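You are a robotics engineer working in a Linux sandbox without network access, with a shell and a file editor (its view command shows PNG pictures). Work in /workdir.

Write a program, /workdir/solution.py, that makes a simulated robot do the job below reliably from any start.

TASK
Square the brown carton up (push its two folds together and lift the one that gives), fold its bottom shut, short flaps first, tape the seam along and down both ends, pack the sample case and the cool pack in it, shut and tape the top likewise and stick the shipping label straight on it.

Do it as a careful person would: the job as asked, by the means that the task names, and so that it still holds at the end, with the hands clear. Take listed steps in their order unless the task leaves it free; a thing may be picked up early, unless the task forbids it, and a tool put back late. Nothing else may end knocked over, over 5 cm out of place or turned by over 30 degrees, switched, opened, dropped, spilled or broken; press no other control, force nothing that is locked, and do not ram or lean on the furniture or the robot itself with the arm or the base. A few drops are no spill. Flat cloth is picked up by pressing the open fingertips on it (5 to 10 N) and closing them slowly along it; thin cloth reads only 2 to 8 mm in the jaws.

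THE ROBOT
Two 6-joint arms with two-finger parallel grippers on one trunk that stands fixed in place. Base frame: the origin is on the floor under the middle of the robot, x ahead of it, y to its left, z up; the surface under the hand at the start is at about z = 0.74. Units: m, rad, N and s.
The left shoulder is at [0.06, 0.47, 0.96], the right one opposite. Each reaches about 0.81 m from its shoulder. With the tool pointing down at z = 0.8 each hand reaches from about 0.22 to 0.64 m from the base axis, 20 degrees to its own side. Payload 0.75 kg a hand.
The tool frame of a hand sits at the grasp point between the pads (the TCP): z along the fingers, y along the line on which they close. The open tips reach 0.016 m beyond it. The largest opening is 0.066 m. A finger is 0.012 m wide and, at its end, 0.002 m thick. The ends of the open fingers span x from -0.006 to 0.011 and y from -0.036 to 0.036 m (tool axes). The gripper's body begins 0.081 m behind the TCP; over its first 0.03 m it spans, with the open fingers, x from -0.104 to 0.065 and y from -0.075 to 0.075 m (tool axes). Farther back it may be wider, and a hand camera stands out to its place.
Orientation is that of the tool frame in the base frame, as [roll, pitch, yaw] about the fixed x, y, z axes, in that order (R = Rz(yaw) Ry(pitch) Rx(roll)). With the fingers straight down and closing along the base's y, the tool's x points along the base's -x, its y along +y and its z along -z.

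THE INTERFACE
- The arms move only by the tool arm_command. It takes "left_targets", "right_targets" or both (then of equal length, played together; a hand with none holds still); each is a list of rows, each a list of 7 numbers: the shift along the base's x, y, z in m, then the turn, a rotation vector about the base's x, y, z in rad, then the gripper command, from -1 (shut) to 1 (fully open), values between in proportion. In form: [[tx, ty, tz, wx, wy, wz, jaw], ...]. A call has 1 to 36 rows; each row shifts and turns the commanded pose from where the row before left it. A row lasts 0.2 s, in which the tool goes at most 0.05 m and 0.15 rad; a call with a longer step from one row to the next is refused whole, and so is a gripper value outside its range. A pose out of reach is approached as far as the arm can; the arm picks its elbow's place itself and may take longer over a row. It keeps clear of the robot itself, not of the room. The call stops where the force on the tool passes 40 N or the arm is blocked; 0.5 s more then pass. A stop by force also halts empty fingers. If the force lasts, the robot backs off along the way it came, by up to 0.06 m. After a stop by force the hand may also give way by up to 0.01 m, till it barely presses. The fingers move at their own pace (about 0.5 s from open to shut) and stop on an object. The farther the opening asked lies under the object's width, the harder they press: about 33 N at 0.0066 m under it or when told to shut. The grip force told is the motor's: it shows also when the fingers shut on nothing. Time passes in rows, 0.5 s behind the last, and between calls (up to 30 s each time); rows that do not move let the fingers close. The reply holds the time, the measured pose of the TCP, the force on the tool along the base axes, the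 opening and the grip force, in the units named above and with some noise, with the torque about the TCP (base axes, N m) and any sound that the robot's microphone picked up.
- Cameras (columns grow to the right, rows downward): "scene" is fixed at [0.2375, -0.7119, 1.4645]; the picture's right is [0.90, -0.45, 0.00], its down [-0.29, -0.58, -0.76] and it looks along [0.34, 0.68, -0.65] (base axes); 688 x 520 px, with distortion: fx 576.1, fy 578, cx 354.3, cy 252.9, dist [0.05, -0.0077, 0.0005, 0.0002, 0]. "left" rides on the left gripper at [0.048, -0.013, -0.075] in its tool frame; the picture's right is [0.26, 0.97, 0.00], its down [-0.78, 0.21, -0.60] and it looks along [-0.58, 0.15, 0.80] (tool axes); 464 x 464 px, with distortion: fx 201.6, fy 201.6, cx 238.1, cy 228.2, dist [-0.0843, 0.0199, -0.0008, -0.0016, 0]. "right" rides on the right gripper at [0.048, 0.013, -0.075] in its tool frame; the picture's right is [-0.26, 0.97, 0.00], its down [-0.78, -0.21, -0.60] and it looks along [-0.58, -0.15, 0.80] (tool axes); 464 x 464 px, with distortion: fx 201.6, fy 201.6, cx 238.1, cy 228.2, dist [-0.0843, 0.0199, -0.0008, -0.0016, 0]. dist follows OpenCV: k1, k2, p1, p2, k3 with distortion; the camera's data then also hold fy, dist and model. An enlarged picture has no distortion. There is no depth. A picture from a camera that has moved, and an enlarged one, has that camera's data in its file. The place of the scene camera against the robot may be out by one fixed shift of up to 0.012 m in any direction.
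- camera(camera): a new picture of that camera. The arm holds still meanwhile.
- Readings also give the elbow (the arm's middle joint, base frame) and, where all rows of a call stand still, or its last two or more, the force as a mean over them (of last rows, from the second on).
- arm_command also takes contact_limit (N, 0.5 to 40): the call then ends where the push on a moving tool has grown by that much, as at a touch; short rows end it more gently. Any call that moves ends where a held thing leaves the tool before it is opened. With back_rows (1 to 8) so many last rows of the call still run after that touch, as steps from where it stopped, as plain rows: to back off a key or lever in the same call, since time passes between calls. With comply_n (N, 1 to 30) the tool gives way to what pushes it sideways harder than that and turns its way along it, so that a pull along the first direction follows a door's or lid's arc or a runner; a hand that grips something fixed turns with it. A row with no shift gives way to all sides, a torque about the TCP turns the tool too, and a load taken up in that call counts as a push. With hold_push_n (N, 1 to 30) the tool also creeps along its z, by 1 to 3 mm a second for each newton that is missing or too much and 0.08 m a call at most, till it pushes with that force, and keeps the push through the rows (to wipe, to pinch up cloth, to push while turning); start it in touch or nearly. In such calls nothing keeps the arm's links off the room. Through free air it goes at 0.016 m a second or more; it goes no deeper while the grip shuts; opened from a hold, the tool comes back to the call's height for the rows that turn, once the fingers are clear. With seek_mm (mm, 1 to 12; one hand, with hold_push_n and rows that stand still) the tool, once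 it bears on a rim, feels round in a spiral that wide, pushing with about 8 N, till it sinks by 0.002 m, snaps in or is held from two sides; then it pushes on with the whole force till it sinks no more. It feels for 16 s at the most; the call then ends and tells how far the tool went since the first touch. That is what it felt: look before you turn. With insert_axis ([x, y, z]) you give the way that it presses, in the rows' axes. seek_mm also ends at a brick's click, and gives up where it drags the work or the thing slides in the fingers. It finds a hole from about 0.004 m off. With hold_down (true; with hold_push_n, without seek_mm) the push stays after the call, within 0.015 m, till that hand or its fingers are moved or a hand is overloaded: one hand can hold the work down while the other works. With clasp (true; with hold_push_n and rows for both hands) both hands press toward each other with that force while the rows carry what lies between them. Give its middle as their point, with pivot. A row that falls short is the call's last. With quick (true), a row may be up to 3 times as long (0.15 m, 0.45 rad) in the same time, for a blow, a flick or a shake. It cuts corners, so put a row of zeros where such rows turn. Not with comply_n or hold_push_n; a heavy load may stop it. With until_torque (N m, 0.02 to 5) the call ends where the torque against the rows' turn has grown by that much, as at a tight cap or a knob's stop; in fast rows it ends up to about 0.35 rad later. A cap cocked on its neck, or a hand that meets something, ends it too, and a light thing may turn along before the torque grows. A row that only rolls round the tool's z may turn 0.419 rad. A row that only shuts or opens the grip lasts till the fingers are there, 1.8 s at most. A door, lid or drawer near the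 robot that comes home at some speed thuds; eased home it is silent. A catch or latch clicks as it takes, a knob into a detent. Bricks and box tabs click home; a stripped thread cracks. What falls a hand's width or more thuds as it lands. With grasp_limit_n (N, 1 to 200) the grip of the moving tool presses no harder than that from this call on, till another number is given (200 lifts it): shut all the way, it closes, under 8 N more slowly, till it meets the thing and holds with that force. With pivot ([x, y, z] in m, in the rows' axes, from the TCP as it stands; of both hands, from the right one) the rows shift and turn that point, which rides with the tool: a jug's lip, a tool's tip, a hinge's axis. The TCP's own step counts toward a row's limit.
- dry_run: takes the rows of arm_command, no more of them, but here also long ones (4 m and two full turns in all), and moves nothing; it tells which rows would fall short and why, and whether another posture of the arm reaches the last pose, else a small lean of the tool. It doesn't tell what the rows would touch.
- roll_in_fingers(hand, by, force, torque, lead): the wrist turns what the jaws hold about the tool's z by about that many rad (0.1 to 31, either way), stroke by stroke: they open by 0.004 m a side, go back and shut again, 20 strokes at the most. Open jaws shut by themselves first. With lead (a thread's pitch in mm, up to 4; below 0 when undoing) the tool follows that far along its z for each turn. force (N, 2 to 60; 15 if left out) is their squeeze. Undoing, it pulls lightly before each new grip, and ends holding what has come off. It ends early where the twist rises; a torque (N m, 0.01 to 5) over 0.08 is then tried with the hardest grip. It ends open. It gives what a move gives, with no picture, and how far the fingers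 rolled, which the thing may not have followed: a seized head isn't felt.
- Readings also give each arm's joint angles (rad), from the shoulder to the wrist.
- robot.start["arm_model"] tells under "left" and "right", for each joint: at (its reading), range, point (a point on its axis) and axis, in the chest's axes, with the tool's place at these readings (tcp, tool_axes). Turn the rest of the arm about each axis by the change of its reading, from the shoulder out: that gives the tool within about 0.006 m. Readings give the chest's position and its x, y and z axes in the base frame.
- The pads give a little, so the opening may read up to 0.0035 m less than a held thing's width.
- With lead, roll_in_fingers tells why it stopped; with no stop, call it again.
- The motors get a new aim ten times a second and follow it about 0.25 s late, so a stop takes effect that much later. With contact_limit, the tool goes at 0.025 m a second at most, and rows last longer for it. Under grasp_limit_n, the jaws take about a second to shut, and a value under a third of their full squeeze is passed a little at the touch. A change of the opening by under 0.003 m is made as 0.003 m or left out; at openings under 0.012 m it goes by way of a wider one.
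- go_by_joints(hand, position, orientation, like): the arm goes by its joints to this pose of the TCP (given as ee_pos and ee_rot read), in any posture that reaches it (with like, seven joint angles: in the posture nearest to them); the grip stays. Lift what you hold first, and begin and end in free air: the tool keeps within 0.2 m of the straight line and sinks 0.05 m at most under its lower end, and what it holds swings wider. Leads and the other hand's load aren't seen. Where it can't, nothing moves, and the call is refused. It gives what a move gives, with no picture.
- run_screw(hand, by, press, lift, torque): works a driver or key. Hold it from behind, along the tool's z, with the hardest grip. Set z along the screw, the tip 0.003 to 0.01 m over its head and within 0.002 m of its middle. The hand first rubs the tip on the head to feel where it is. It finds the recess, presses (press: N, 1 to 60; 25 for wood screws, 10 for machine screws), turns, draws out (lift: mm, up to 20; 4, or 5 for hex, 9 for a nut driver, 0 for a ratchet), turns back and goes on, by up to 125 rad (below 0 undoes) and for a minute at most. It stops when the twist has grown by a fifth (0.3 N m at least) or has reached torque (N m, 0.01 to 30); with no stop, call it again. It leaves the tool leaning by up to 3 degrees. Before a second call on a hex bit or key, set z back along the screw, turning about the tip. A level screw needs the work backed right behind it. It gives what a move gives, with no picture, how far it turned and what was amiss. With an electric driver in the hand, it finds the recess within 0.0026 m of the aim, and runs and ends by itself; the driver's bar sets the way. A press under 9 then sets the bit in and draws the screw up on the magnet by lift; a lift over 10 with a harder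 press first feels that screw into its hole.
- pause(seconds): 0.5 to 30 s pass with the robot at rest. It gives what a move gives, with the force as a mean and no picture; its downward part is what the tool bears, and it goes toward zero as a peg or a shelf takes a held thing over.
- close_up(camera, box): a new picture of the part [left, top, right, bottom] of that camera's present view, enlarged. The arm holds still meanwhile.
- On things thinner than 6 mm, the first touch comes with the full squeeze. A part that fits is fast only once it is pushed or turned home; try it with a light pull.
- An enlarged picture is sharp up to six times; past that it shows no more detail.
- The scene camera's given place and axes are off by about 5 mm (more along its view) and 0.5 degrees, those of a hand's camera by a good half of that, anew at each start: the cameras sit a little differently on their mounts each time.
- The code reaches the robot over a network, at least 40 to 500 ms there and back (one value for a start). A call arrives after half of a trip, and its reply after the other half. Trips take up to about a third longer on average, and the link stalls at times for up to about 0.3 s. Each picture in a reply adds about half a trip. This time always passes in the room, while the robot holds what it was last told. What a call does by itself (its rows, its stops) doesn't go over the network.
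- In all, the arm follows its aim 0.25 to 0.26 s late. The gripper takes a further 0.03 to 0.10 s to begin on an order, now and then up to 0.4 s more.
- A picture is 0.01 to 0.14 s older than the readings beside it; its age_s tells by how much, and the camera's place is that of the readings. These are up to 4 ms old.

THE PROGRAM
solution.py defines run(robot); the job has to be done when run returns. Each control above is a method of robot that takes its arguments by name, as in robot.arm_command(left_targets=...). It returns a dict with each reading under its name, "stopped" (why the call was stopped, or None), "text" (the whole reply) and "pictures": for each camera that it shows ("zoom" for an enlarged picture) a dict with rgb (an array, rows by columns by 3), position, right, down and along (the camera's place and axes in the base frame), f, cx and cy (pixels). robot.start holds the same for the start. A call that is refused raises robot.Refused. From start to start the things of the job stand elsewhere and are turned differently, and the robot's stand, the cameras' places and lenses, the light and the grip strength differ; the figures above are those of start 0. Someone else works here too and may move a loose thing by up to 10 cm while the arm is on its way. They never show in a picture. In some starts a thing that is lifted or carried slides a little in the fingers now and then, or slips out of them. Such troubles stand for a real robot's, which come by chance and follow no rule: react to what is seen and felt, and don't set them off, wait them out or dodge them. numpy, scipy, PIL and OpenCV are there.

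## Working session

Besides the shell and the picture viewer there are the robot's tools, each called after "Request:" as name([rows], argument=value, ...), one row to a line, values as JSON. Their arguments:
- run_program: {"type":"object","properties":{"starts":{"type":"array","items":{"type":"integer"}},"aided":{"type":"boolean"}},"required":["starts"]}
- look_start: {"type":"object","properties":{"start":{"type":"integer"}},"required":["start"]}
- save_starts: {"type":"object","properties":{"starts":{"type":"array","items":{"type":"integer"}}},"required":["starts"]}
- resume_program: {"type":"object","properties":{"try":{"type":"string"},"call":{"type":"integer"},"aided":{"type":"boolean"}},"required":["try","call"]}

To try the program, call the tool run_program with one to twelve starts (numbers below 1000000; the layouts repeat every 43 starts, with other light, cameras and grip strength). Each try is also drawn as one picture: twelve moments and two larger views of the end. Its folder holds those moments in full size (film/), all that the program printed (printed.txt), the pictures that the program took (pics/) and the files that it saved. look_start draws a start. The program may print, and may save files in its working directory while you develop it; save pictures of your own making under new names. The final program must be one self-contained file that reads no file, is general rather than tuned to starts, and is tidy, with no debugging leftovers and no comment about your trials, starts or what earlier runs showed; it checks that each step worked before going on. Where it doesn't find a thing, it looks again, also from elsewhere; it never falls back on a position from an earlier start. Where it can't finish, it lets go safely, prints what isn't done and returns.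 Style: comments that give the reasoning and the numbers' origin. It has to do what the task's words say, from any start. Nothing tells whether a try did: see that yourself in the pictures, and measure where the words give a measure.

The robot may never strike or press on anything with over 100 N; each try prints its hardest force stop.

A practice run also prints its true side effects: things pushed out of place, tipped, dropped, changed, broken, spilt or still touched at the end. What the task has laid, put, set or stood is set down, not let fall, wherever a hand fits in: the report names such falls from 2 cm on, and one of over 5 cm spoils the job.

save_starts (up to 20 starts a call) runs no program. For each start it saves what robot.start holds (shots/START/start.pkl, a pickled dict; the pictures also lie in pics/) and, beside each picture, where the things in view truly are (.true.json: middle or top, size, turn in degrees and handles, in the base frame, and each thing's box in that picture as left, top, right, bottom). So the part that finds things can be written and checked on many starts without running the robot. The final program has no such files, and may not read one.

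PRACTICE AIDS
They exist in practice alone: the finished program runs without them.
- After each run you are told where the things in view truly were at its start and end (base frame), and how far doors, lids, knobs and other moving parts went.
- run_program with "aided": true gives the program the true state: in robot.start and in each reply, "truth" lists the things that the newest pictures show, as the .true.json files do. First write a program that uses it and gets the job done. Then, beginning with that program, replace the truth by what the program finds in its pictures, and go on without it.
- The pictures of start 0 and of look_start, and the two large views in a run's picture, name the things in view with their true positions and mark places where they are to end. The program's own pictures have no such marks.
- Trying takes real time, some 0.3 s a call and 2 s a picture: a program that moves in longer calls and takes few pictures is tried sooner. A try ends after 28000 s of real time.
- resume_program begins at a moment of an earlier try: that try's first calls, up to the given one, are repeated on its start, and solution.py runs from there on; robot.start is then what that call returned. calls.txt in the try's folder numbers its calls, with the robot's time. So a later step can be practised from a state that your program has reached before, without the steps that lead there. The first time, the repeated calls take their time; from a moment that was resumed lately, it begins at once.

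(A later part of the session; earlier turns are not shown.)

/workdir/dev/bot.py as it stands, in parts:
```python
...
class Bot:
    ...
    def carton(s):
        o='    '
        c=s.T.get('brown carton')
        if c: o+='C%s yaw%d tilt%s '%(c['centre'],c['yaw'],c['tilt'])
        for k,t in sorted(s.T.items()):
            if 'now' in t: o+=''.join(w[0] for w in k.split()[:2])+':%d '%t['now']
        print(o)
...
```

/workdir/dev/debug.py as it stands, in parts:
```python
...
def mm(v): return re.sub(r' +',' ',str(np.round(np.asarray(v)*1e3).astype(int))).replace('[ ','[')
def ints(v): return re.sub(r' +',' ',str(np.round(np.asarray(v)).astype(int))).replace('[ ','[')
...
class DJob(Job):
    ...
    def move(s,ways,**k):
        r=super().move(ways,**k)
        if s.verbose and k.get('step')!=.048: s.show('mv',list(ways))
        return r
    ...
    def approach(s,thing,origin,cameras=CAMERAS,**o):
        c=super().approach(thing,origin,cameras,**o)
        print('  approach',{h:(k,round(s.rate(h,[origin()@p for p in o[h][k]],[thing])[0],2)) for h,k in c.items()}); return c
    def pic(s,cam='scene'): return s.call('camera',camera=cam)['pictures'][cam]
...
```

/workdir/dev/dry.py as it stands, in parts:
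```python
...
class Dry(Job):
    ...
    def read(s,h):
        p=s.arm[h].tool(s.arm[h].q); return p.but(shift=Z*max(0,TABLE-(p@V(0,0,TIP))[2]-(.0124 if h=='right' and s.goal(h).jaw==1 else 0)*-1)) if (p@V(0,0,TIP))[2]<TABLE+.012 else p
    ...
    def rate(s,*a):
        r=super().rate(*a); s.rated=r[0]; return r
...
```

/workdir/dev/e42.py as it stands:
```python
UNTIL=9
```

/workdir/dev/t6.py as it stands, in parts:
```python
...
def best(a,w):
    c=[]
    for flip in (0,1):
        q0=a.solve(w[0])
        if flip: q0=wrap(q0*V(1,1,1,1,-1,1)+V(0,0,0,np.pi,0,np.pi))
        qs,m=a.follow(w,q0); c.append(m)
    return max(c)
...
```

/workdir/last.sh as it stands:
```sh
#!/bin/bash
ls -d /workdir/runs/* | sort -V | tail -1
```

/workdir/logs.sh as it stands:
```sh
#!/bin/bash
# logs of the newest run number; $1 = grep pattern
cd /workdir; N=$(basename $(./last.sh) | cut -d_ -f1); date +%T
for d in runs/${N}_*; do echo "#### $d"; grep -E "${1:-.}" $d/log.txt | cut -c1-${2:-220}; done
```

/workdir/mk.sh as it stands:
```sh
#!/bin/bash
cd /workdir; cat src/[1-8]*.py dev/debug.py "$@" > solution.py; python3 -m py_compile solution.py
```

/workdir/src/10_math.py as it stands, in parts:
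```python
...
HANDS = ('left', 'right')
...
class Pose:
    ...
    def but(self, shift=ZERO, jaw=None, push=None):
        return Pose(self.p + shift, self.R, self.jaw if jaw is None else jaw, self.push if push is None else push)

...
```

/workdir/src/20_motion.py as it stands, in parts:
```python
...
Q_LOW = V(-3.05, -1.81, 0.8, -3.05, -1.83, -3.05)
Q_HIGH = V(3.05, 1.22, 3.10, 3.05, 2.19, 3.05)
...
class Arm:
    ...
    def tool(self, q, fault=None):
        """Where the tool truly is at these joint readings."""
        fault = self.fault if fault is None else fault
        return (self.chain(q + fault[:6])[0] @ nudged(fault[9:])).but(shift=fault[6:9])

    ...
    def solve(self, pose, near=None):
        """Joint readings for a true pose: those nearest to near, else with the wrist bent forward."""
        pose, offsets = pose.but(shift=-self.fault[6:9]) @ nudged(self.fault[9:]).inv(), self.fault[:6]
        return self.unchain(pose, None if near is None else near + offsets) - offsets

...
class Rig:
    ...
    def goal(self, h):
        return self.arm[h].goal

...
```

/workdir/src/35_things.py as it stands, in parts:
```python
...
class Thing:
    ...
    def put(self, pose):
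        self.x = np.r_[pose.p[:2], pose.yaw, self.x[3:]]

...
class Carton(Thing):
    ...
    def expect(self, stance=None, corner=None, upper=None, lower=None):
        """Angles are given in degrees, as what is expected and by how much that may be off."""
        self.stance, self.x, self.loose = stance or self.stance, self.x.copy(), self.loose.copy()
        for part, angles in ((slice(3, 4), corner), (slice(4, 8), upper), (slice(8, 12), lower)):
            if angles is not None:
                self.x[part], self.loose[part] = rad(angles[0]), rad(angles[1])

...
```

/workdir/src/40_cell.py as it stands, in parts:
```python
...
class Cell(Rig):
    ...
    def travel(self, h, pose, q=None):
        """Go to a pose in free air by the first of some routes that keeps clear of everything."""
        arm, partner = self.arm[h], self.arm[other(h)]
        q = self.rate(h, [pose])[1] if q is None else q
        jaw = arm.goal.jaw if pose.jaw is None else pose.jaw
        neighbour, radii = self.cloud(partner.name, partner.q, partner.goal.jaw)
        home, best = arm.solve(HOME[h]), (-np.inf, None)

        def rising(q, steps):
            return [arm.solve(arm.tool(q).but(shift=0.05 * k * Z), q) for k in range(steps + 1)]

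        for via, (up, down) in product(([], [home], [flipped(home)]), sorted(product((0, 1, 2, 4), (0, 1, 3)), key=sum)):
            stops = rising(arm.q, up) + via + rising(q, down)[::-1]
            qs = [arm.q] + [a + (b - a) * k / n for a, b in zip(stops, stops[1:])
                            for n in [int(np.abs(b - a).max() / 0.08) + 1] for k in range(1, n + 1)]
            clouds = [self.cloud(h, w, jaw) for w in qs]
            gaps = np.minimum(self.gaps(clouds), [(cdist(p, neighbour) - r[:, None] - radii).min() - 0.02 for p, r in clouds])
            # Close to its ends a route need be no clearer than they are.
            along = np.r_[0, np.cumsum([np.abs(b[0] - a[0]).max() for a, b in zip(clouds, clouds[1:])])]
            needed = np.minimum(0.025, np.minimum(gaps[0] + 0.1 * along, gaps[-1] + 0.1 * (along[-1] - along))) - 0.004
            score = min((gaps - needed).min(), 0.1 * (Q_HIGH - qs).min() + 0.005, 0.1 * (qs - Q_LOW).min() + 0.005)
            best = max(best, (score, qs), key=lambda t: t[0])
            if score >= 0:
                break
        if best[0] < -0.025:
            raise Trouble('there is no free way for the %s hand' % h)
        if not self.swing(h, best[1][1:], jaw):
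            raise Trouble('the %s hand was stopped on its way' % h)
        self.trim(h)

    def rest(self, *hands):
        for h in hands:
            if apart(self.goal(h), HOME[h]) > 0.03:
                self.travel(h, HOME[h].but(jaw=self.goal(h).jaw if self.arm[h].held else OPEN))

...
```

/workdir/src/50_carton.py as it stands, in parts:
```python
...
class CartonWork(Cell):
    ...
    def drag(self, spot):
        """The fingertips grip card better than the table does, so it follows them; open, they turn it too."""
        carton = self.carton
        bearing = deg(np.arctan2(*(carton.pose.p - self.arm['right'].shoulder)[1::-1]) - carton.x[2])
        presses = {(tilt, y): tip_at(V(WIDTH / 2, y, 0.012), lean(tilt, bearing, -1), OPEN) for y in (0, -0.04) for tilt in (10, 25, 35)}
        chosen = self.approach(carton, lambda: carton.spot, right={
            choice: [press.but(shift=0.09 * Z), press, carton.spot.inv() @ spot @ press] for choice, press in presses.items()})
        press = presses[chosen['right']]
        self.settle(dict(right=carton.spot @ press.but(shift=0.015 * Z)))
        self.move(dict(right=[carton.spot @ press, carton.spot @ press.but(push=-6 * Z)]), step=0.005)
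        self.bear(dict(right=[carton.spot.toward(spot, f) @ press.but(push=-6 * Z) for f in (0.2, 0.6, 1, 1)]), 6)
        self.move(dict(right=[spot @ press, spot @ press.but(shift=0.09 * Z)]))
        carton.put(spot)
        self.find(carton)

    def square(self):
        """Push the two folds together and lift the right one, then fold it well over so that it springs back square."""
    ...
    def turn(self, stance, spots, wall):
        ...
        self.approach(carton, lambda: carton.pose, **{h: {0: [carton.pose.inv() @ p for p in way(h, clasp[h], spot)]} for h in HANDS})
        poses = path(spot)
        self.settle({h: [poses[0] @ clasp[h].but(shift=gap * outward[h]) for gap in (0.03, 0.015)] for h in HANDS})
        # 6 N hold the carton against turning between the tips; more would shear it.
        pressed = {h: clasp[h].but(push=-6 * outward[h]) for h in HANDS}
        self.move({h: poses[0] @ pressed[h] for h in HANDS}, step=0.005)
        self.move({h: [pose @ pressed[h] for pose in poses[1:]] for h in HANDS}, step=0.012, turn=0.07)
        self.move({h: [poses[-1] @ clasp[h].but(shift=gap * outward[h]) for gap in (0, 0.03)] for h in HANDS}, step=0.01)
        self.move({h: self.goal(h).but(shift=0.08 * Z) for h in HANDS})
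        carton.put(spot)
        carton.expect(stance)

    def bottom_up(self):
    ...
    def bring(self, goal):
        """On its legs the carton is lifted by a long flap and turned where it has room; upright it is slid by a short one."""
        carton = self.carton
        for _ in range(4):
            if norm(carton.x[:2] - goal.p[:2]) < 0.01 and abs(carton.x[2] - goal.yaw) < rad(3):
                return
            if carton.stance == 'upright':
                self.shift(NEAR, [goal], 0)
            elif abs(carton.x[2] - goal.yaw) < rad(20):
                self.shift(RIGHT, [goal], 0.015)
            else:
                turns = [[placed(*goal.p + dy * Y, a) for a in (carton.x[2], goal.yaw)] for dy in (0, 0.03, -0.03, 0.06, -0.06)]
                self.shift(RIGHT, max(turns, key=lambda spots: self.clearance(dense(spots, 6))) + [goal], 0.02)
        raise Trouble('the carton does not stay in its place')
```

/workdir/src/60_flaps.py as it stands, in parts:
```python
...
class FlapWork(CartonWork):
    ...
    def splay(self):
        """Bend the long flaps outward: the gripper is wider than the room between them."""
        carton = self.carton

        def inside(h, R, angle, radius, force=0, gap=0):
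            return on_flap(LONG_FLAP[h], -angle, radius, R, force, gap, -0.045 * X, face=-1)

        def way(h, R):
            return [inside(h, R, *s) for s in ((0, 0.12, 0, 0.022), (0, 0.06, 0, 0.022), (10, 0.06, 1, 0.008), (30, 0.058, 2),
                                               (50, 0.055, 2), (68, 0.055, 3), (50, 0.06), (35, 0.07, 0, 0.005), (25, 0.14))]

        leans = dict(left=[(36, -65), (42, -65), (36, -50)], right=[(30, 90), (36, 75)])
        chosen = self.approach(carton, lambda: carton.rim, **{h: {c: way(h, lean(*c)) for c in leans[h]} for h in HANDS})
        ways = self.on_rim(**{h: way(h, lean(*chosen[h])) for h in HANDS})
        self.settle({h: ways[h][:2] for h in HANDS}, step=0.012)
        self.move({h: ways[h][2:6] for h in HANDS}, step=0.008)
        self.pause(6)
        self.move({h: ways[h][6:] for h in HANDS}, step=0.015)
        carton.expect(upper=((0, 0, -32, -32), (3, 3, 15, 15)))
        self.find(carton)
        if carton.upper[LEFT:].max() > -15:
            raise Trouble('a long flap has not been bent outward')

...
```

```bash
cd /workdir; python3 - <<'E'
p='src/50_carton.py'; s=open(p).read()
s=s.replace("press.but(push=-6 * Z)","press.but(push=-14 * Z)")
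s=s.replace("""        self.move({h: self.goal(h).but(shift=0.08 * Z) for h in HANDS})
        carton.put(spot)
        carton.expect(stance)
""","""        carton.put(spot)
        carton.expect(stance)
        self.rest(*HANDS)
""")
open(p,'w').write(s)
p='src/40_cell.py'; s=open(p).read()
s=s.replace("return [arm.solve(arm.tool(q).but(shift=0.05 * k * Z), q) for k in range(steps + 1)]","return [q] + [np.clip(arm.solve(arm.tool(q).but(shift=0.05 * k * Z), q), Q_LOW + 0.1, Q_HIGH - 0.1) for k in range(1, steps + 1)]")
s=s.replace("score = min((gaps - needed).min(), 0.1 * (Q_HIGH - qs).min() + 0.005, 0.1 * (qs - Q_LOW).min() + 0.005)\n            best = max(best, (score, qs), key=lambda t: t[0])\n            if score >= 0:","best = max(best, ((gaps - needed).min(), qs), key=lambda t: t[0])\n            if best[0] >= 0:")
s=s.replace('''        for _ in range(4):
            before, chosen = origin(), {}''','''        self.rest(*[h for h in HANDS if h not in options and not self.arm[h].held and not self.goal(h).push.any()])
        for _ in range(4):
            before, chosen = origin(), {}''')
open(p,'w').write(s)
p='src/60_flaps.py'; s=open(p).read()
s=s.replace("left=[(36, -65), (42, -65), (36, -50)]","left=[(36, -65), (42, -65), (36, -50), (26, -65), (32, -90)]"); open(p,'w').write(s)
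p='dev/debug.py'; s=open(p).read()
s=s.replace("round(s.rate(h,[origin()@p for p in o[h][k]],[thing])[0],2))","int(100*s.rate(h,[origin()@p for p in o[h][k]],[thing])[0]))").replace("print('  approach',{h:(k,","print('  approach',{h[0]:(k,")
open(p,'w').write(s)
E
cat > rs.sh <<'E'
#!/bin/bash
# rs.sh run step until [verbose steps]: build for a resume and print the call number
cd /workdir; R=$(basename runs/$1*); echo "RESUME=('$R',$2); UNTIL=$3; VERBOSE=($4,)" | sed 's/(,)/()/' > dev/cur.py; ./mk.sh dev/cur.py $5
grep -h "^== $2 " runs/$R/log.txt | tail -1; echo $R
E
chmod +x rs.sh; export OMP_NUM_THREADS=1 OPENBLAS_NUM_THREADS=1; python3 dev/dry.py 5 35 21 0 2>&1 | cut -c1-200; ./rs.sh 071_start302 3 9
```

```text
5: !-0.05 0.25 TROUBLE splay: the left hand has no room to get at the carton
35: !-0.05 0.25 TROUBLE splay: the left hand has no room to get at the carton
21: 6/15 <square t> 3/23 <stand up> 1 <relay ca>
== 3 place it (call 80, t 140, real 146)
071_start302
```

Request:
resume_program(try="071_start302", call=80, aided=true)

```text
start 302: the program ran to its end; ended at 508 s after 146 calls; force stops 0; side effects: tape gun is still touched; picture: runs/072_start302/film.png
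truly, at the start (base frame, m): brown carton middle [0.386, -0.147, 0.742], turned -78.0 degrees; sample case middle [0.446, 0.139, 0.771], turned -103.0 degrees; brown carton inside top [0.342, -0.156, 0.816], turned -78.0 degrees; cool pack middle [0.344, 0.163, 0.761], turned -103.0 degrees; shipping label middle [0.586, 0.09, 0.815], turned -79.0 degrees; cold goods tray middle [0.395, 0.151, 0.748], turned -103.0 degrees; brown carton back wall middle [0.416, -0.288, 0.751], turned to 178.0 degrees (shut 90.0, open 0.0); brown carton back bottom flap middle [0.331, -0.307, 0.751], turned to 0.0 degrees (shut 90.0, open 0.0); brown carton front bottom flap middle [0.3, -0.165, 0.742], turned to 0.0 degrees (shut 90.0, open 0.0); brown carton left wall middle [0.379, -0.115, 0.748], turned to 2.0 degrees (shut 90.0, open 0.0); brown carton left bottom flap middle [0.297, -0.132, 0.748], turned to 0.0 degrees (shut 90.0, open 0.0); brown carton left top flap middle [0.46, -0.097, 0.748], turned to 0.0 degrees (shut 90.0, open 0.0); brown carton back top flap middle [0.502, -0.27, 0.751], turned to 0.0 degrees (shut 90.0, open 0.0); brown carton front top flap middle [0.471, -0.128, 0.742], turned to 0.0 degrees (shut 90.0, open 0.0); label feeder middle [0.612, 0.095, 0.777], turned -79.0 degrees; red tape gun middle [0.47, -0.502, 0.769], turned 4.0 degrees
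truly, at the end (base frame, m): brown carton middle [0.309, -0.215, 0.744], turned -7.0 degrees; sample case middle [0.446, 0.139, 0.771], turned -103.0 degrees; brown carton inside top [0.304, -0.258, 0.819], turned -7.0 degrees; cool pack middle [0.344, 0.163, 0.761], turned -103.0 degrees; shipping label middle [0.586, 0.09, 0.815], turned -79.0 degrees; red tape gun middle [0.52, -0.547, 0.979], turned -8.0 degrees; brown carton back bottom flap middle [0.306, -0.297, 0.907], turned to -20.3 degrees (shut 90.0, open 0.0); cold goods tray middle [0.395, 0.151, 0.748], turned -103.0 degrees; brown carton right bottom flap middle [0.376, -0.272, 0.821], turned to 85.0 degrees (shut 90.0, open 0.0); brown carton back top flap middle [0.327, -0.125, 0.889], turned to 1.2 degrees (shut 90.0, open 0.0); brown carton right wall middle [0.419, -0.227, 0.818], turned to 86.9 degrees (shut 90.0, open 0.0); brown carton back wall middle [0.317, -0.212, 0.892], turned to 93.1 degrees (shut 90.0, open 0.0); brown carton left top flap middle [0.217, -0.118, 0.816], turned to -0.1 degrees (shut 90.0, open 0.0); brown carton front bottom flap middle [0.298, -0.302, 0.743], turned to -4.2 degrees (shut 90.0, open 0.0); brown carton left bottom flap middle [0.236, -0.259, 0.818], turned to 77.9 degrees (shut 90.0, open 0.0); brown carton right top flap middle [0.428, -0.143, 0.816], turned to 0.5 degrees (shut 90.0, open 0.0)
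truly, parts that move: brown carton back wall turns from 90 (shut) to 0 (open) degrees: 178 at the start, 46.3 to 178 on the way, 93.1 at the end; brown carton back bottom flap turns from 90 (shut) to 0 (open) degrees: 0 at the start, -76 to 0.8 on the way, -20.3 at the end; brown carton front bottom flap turns from 90 (shut) to 0 (open) degrees: 0 at the start, -64.4 to 0.1 on the way, -4.2 at the end; brown carton left wall turns from 90 (shut) to 0 (open) degrees: 2 at the start, 2 to 133.7 on the way, 86.9 at the end; brown carton left bottom flap turns from 90 (shut) to 0 (open) degrees: 0 at the start, 0 to 131.2 on the way, 77.9 at the end; brown carton left top flap turns from 90 (shut) to 0 (open) degrees: 0 at the start, -0.1 to 0 on the way, -0.1 at the end; brown carton back top flap turns from 90 (shut) to 0 (open) degrees: 0 at the start, -0.6 to 2.6 on the way, 1.2 at the end; brown carton front top flap turns from 90 (shut) to 0 (open) degrees: 0 at the start, -1.4 to 2.3 on the way, 0.9 at the end
```

```bash
cd /workdir; ./logs.sh . 170
```

```text
11:02:37
#### runs/072_start302
== 3 place it (call 80, t 140, real 0)
  [89] saw carton slr 0.92/248 [378 -214] -82 [81 0 1 1 -1] e[3 0 -1] 0.1 | bw:81 
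  approach {'r': ((0, 1), 25)}
  [101] saw carton slr 0.94/277 [385 -137] -3 [81 -1 1 1 -1] e[3 1 -1] -0.1 | bt:1 bw:81 
== 4 splay (call 101, t 181, real 43)
  [108] saw carton slr 0.85/357 [386 -136] -2 [81 -1 0 0 0] e[4 1 -1] -0.0 | bt:1 bw:81 
  approach {'l': ((42, -65), 7), 'r': ((30, 90), 25)}
  [117] saw carton slr 0.98/517 [383 -141] -4 [85 0 0 -42 -35] e[4 2 -1] 0.1 | bb:-43 bw:84 fb:-35 ft:1 
== 5 fold the bottom shut (call 117, t 225, real 89)
  [122] saw carton slr 0.93/459 [384 -142] -4 [85 -1 1 -43 -35] e[4 1 -1] 0.3 | bb:-43 bw:84 fb:-35 ft:1 
  approach {'l': (-35, 10), 'r': (25, 25)}
  [143] saw carton slr 0.90/311 [379 -143] -5 [87 82 84 -43 -36] e[4 1 -1] 0.2 | bb:-43 bt:1 bw:87 fb:-35 lb:79 rb:85 
  approach {'l': (-75, 24), 'r': (90, 25)}
  STOP 150 stopped in row 3 (left hand): the arm was blocked; the commanded pose is now the measured one
  STOP 151 stopped in row 20 (left hand): the arm was blocked (hand on something outside); the commanded pose is now the measured one
  STOP 153 stopped in row 10 (left hand): the arm was blocked; the commanded pose is now the measured one
  [156] MISSED carton slr 0.04/10 0.20/58 0.14/40 0.15/44 
  [164] MISSED carton lrs 0.08/35 0.12/47 0.11/40 0.09/34 
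  [164] MISSED carton l 0.19/28 0.20/21 0.37/40 0.57/69 
  [164] MISSED carton r 0.07/10 0.17/24 0.14/20 0.13/19 
  [171] MISSED carton lrs 0.04/19 0.18/80 0.14/59 0.15/67 
  [171] MISSED carton l 0.09/14 0.08/12 0.15/22 0.08/12 
  [171] MISSED carton r 0.07/10 0.21/37 0.21/36 0.35/53 
  [175] MISSED carton ls 0.25/40 0.60/114 0.60/113 0.60/113 
  [175] saw carton l 0.01/1 0.84/32 [318 -163] -9 [90 86 86 50 50] e[5 51 45] -1.7 | bb:-20 bt:1 bw:86 fb:-4 lb:77 rb:85 
== 6 take gun (call 175, t 380, real 261)
  [177] saw tape gun r 0.83/143 [473 -502] 4 e[3 0 0] 0.4
  approach {'r': (-15, 25)}
== 7 tape (call 182, t 394, real 279)
  [185] MISSED carton sl 0.35/77 0.35/91 0.39/114 0.35/91 
  [189] MISSED carton ls 0.58/129 0.33/82 0.15/35 0.22/53 
  [189] saw carton l 0.72/87 [322 -165] -7 [91 86 86 50 47] e[9 49 45] -0.1 | bb:-20 bt:1 bw:86 fb:-4 lb:77 rb:85 
  [192] MISSED carton sl 0.30/69 0.39/114 0.33/88 0.34/88 
  [197] MISSED carton ls 0.54/105 0.35/105 0.35/105 0.35/101 
  [197] saw carton l 0.65/62 0.74/70 [311 -163] -7 [91 86 86 78 45] e[-2 51 45] 0.3 | bb:-20 bt:1 bw:86 fb:-4 lb:77 rb:85 
  [200] MISSED carton sl 0.34/74 0.38/117 0.35/92 0.34/93 
  [204] MISSED carton ls 0.44/109 0.32/78 0.31/74 0.32/79 
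  [204] MISSED carton l 0.47/67 0.47/58 0.47/58 0.49/60 
  [208] MISSED carton ls 0.54/111 0.39/99 0.40/98 0.40/98 
  [208] MISSED carton l 0.64/78 0.42/55 0.64/78 0.64/79 
  [212] MISSED carton ls 0.58/76 0.60/113 0.60/113 0.60/113 
  [212] saw carton l 0.94/33 [320 -164] -7 [91 86 86 78 45] e[7 50 45] -0.4 | bb:-20 bt:1 bw:86 fb:-4 lb:77 rb:85 
  [215] MISSED carton sl 0.32/73 0.34/89 0.33/89 0.41/118 
  [219] MISSED carton ls 0.54/119 0.18/42 0.19/48 0.18/42 
  [219] MISSED carton l 0.69/83 0.69/83 0.69/83 0.68/82 
  [223] MISSED carton ls 0.56/109 0.34/86 0.34/86 0.39/107 
  [223] saw carton l 0.72/68 [311 -163] -7 [91 86 86 82 46] e[-2 51 45] 0.2 | bb:-20 bt:1 bw:86 fb:-4 lb:77 rb:85 
TROUBLE 223 the carton does not stay where it is seen [-0.6  -0.6   0.25  0.25  0.25  0.25]
  [223]  |l[311 173 1037] e[0 0 0] F[0 0 -3] w66 |r[478 -531 984] e[1 -1 9] F[0 0 -4] w22 C[309 -215 744] y-7 t2 bb:-20 bt:1 bw:86 fb:-4 lb:77 rb:85 
```

```bash
cd /workdir && wc -l src/*.py dev/*.py | tail -70
```

```text
    20 dev/e17.py
    28 dev/e18.py
    31 dev/e19.py
    25 dev/e2.py
    25 dev/e20.py
    20 dev/e21.py
    10 dev/e22.py
    21 dev/e23.py
     9 dev/e24.py
    29 dev/e25.py
     2 dev/e26.py
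    18 dev/e27.py
     6 dev/e28.py
     4 dev/e29.py
    27 dev/e3.py
    14 dev/e30.py
     9 dev/e31.py
     6 dev/e32.py
     4 dev/e33.py
     3 dev/e34.py
    19 dev/e35.py
     9 dev/e36.py
    15 dev/e37.py
    13 dev/e38.py
     9 dev/e4.py
    41 dev/e40.py
    14 dev/e41.py
     1 dev/e42.py
    29 dev/e5.py
    29 dev/e6.py
    28 dev/e7.py
    22 dev/e8.py
     4 dev/e9.py
    21 dev/f1.py
    32 dev/fit1.py
    14 dev/fit2.py
    36 dev/fit3.py
    22 dev/fit4.py
     9 dev/h.py
    13 dev/lay.py
    66 dev/lib.py
    20 dev/off.py
    22 dev/reach.py
    86 dev/s0.py
    65 dev/s1.py
    77 dev/s2.py
    45 dev/s3.py
    36 dev/s4.py
     7 dev/s5.py
    21 dev/t1.py
    12 dev/t10.py
    10 dev/t11.py
    40 dev/t2.py
    41 dev/t3.py
    14 dev/t4.py
    22 dev/t5.py
    23 dev/t6.py
    12 dev/t7.py
     7 dev/t8.py
    14 dev/t9.py
    20 dev/v1.py
    14 dev/v2.py
    20 dev/v3.py
    10 dev/v4.py
    19 dev/v5.py
    21 dev/v6.py
     5 dev/v7.py
    21 dev/v8.py
    22 dev/vis.py
  3745 total
```

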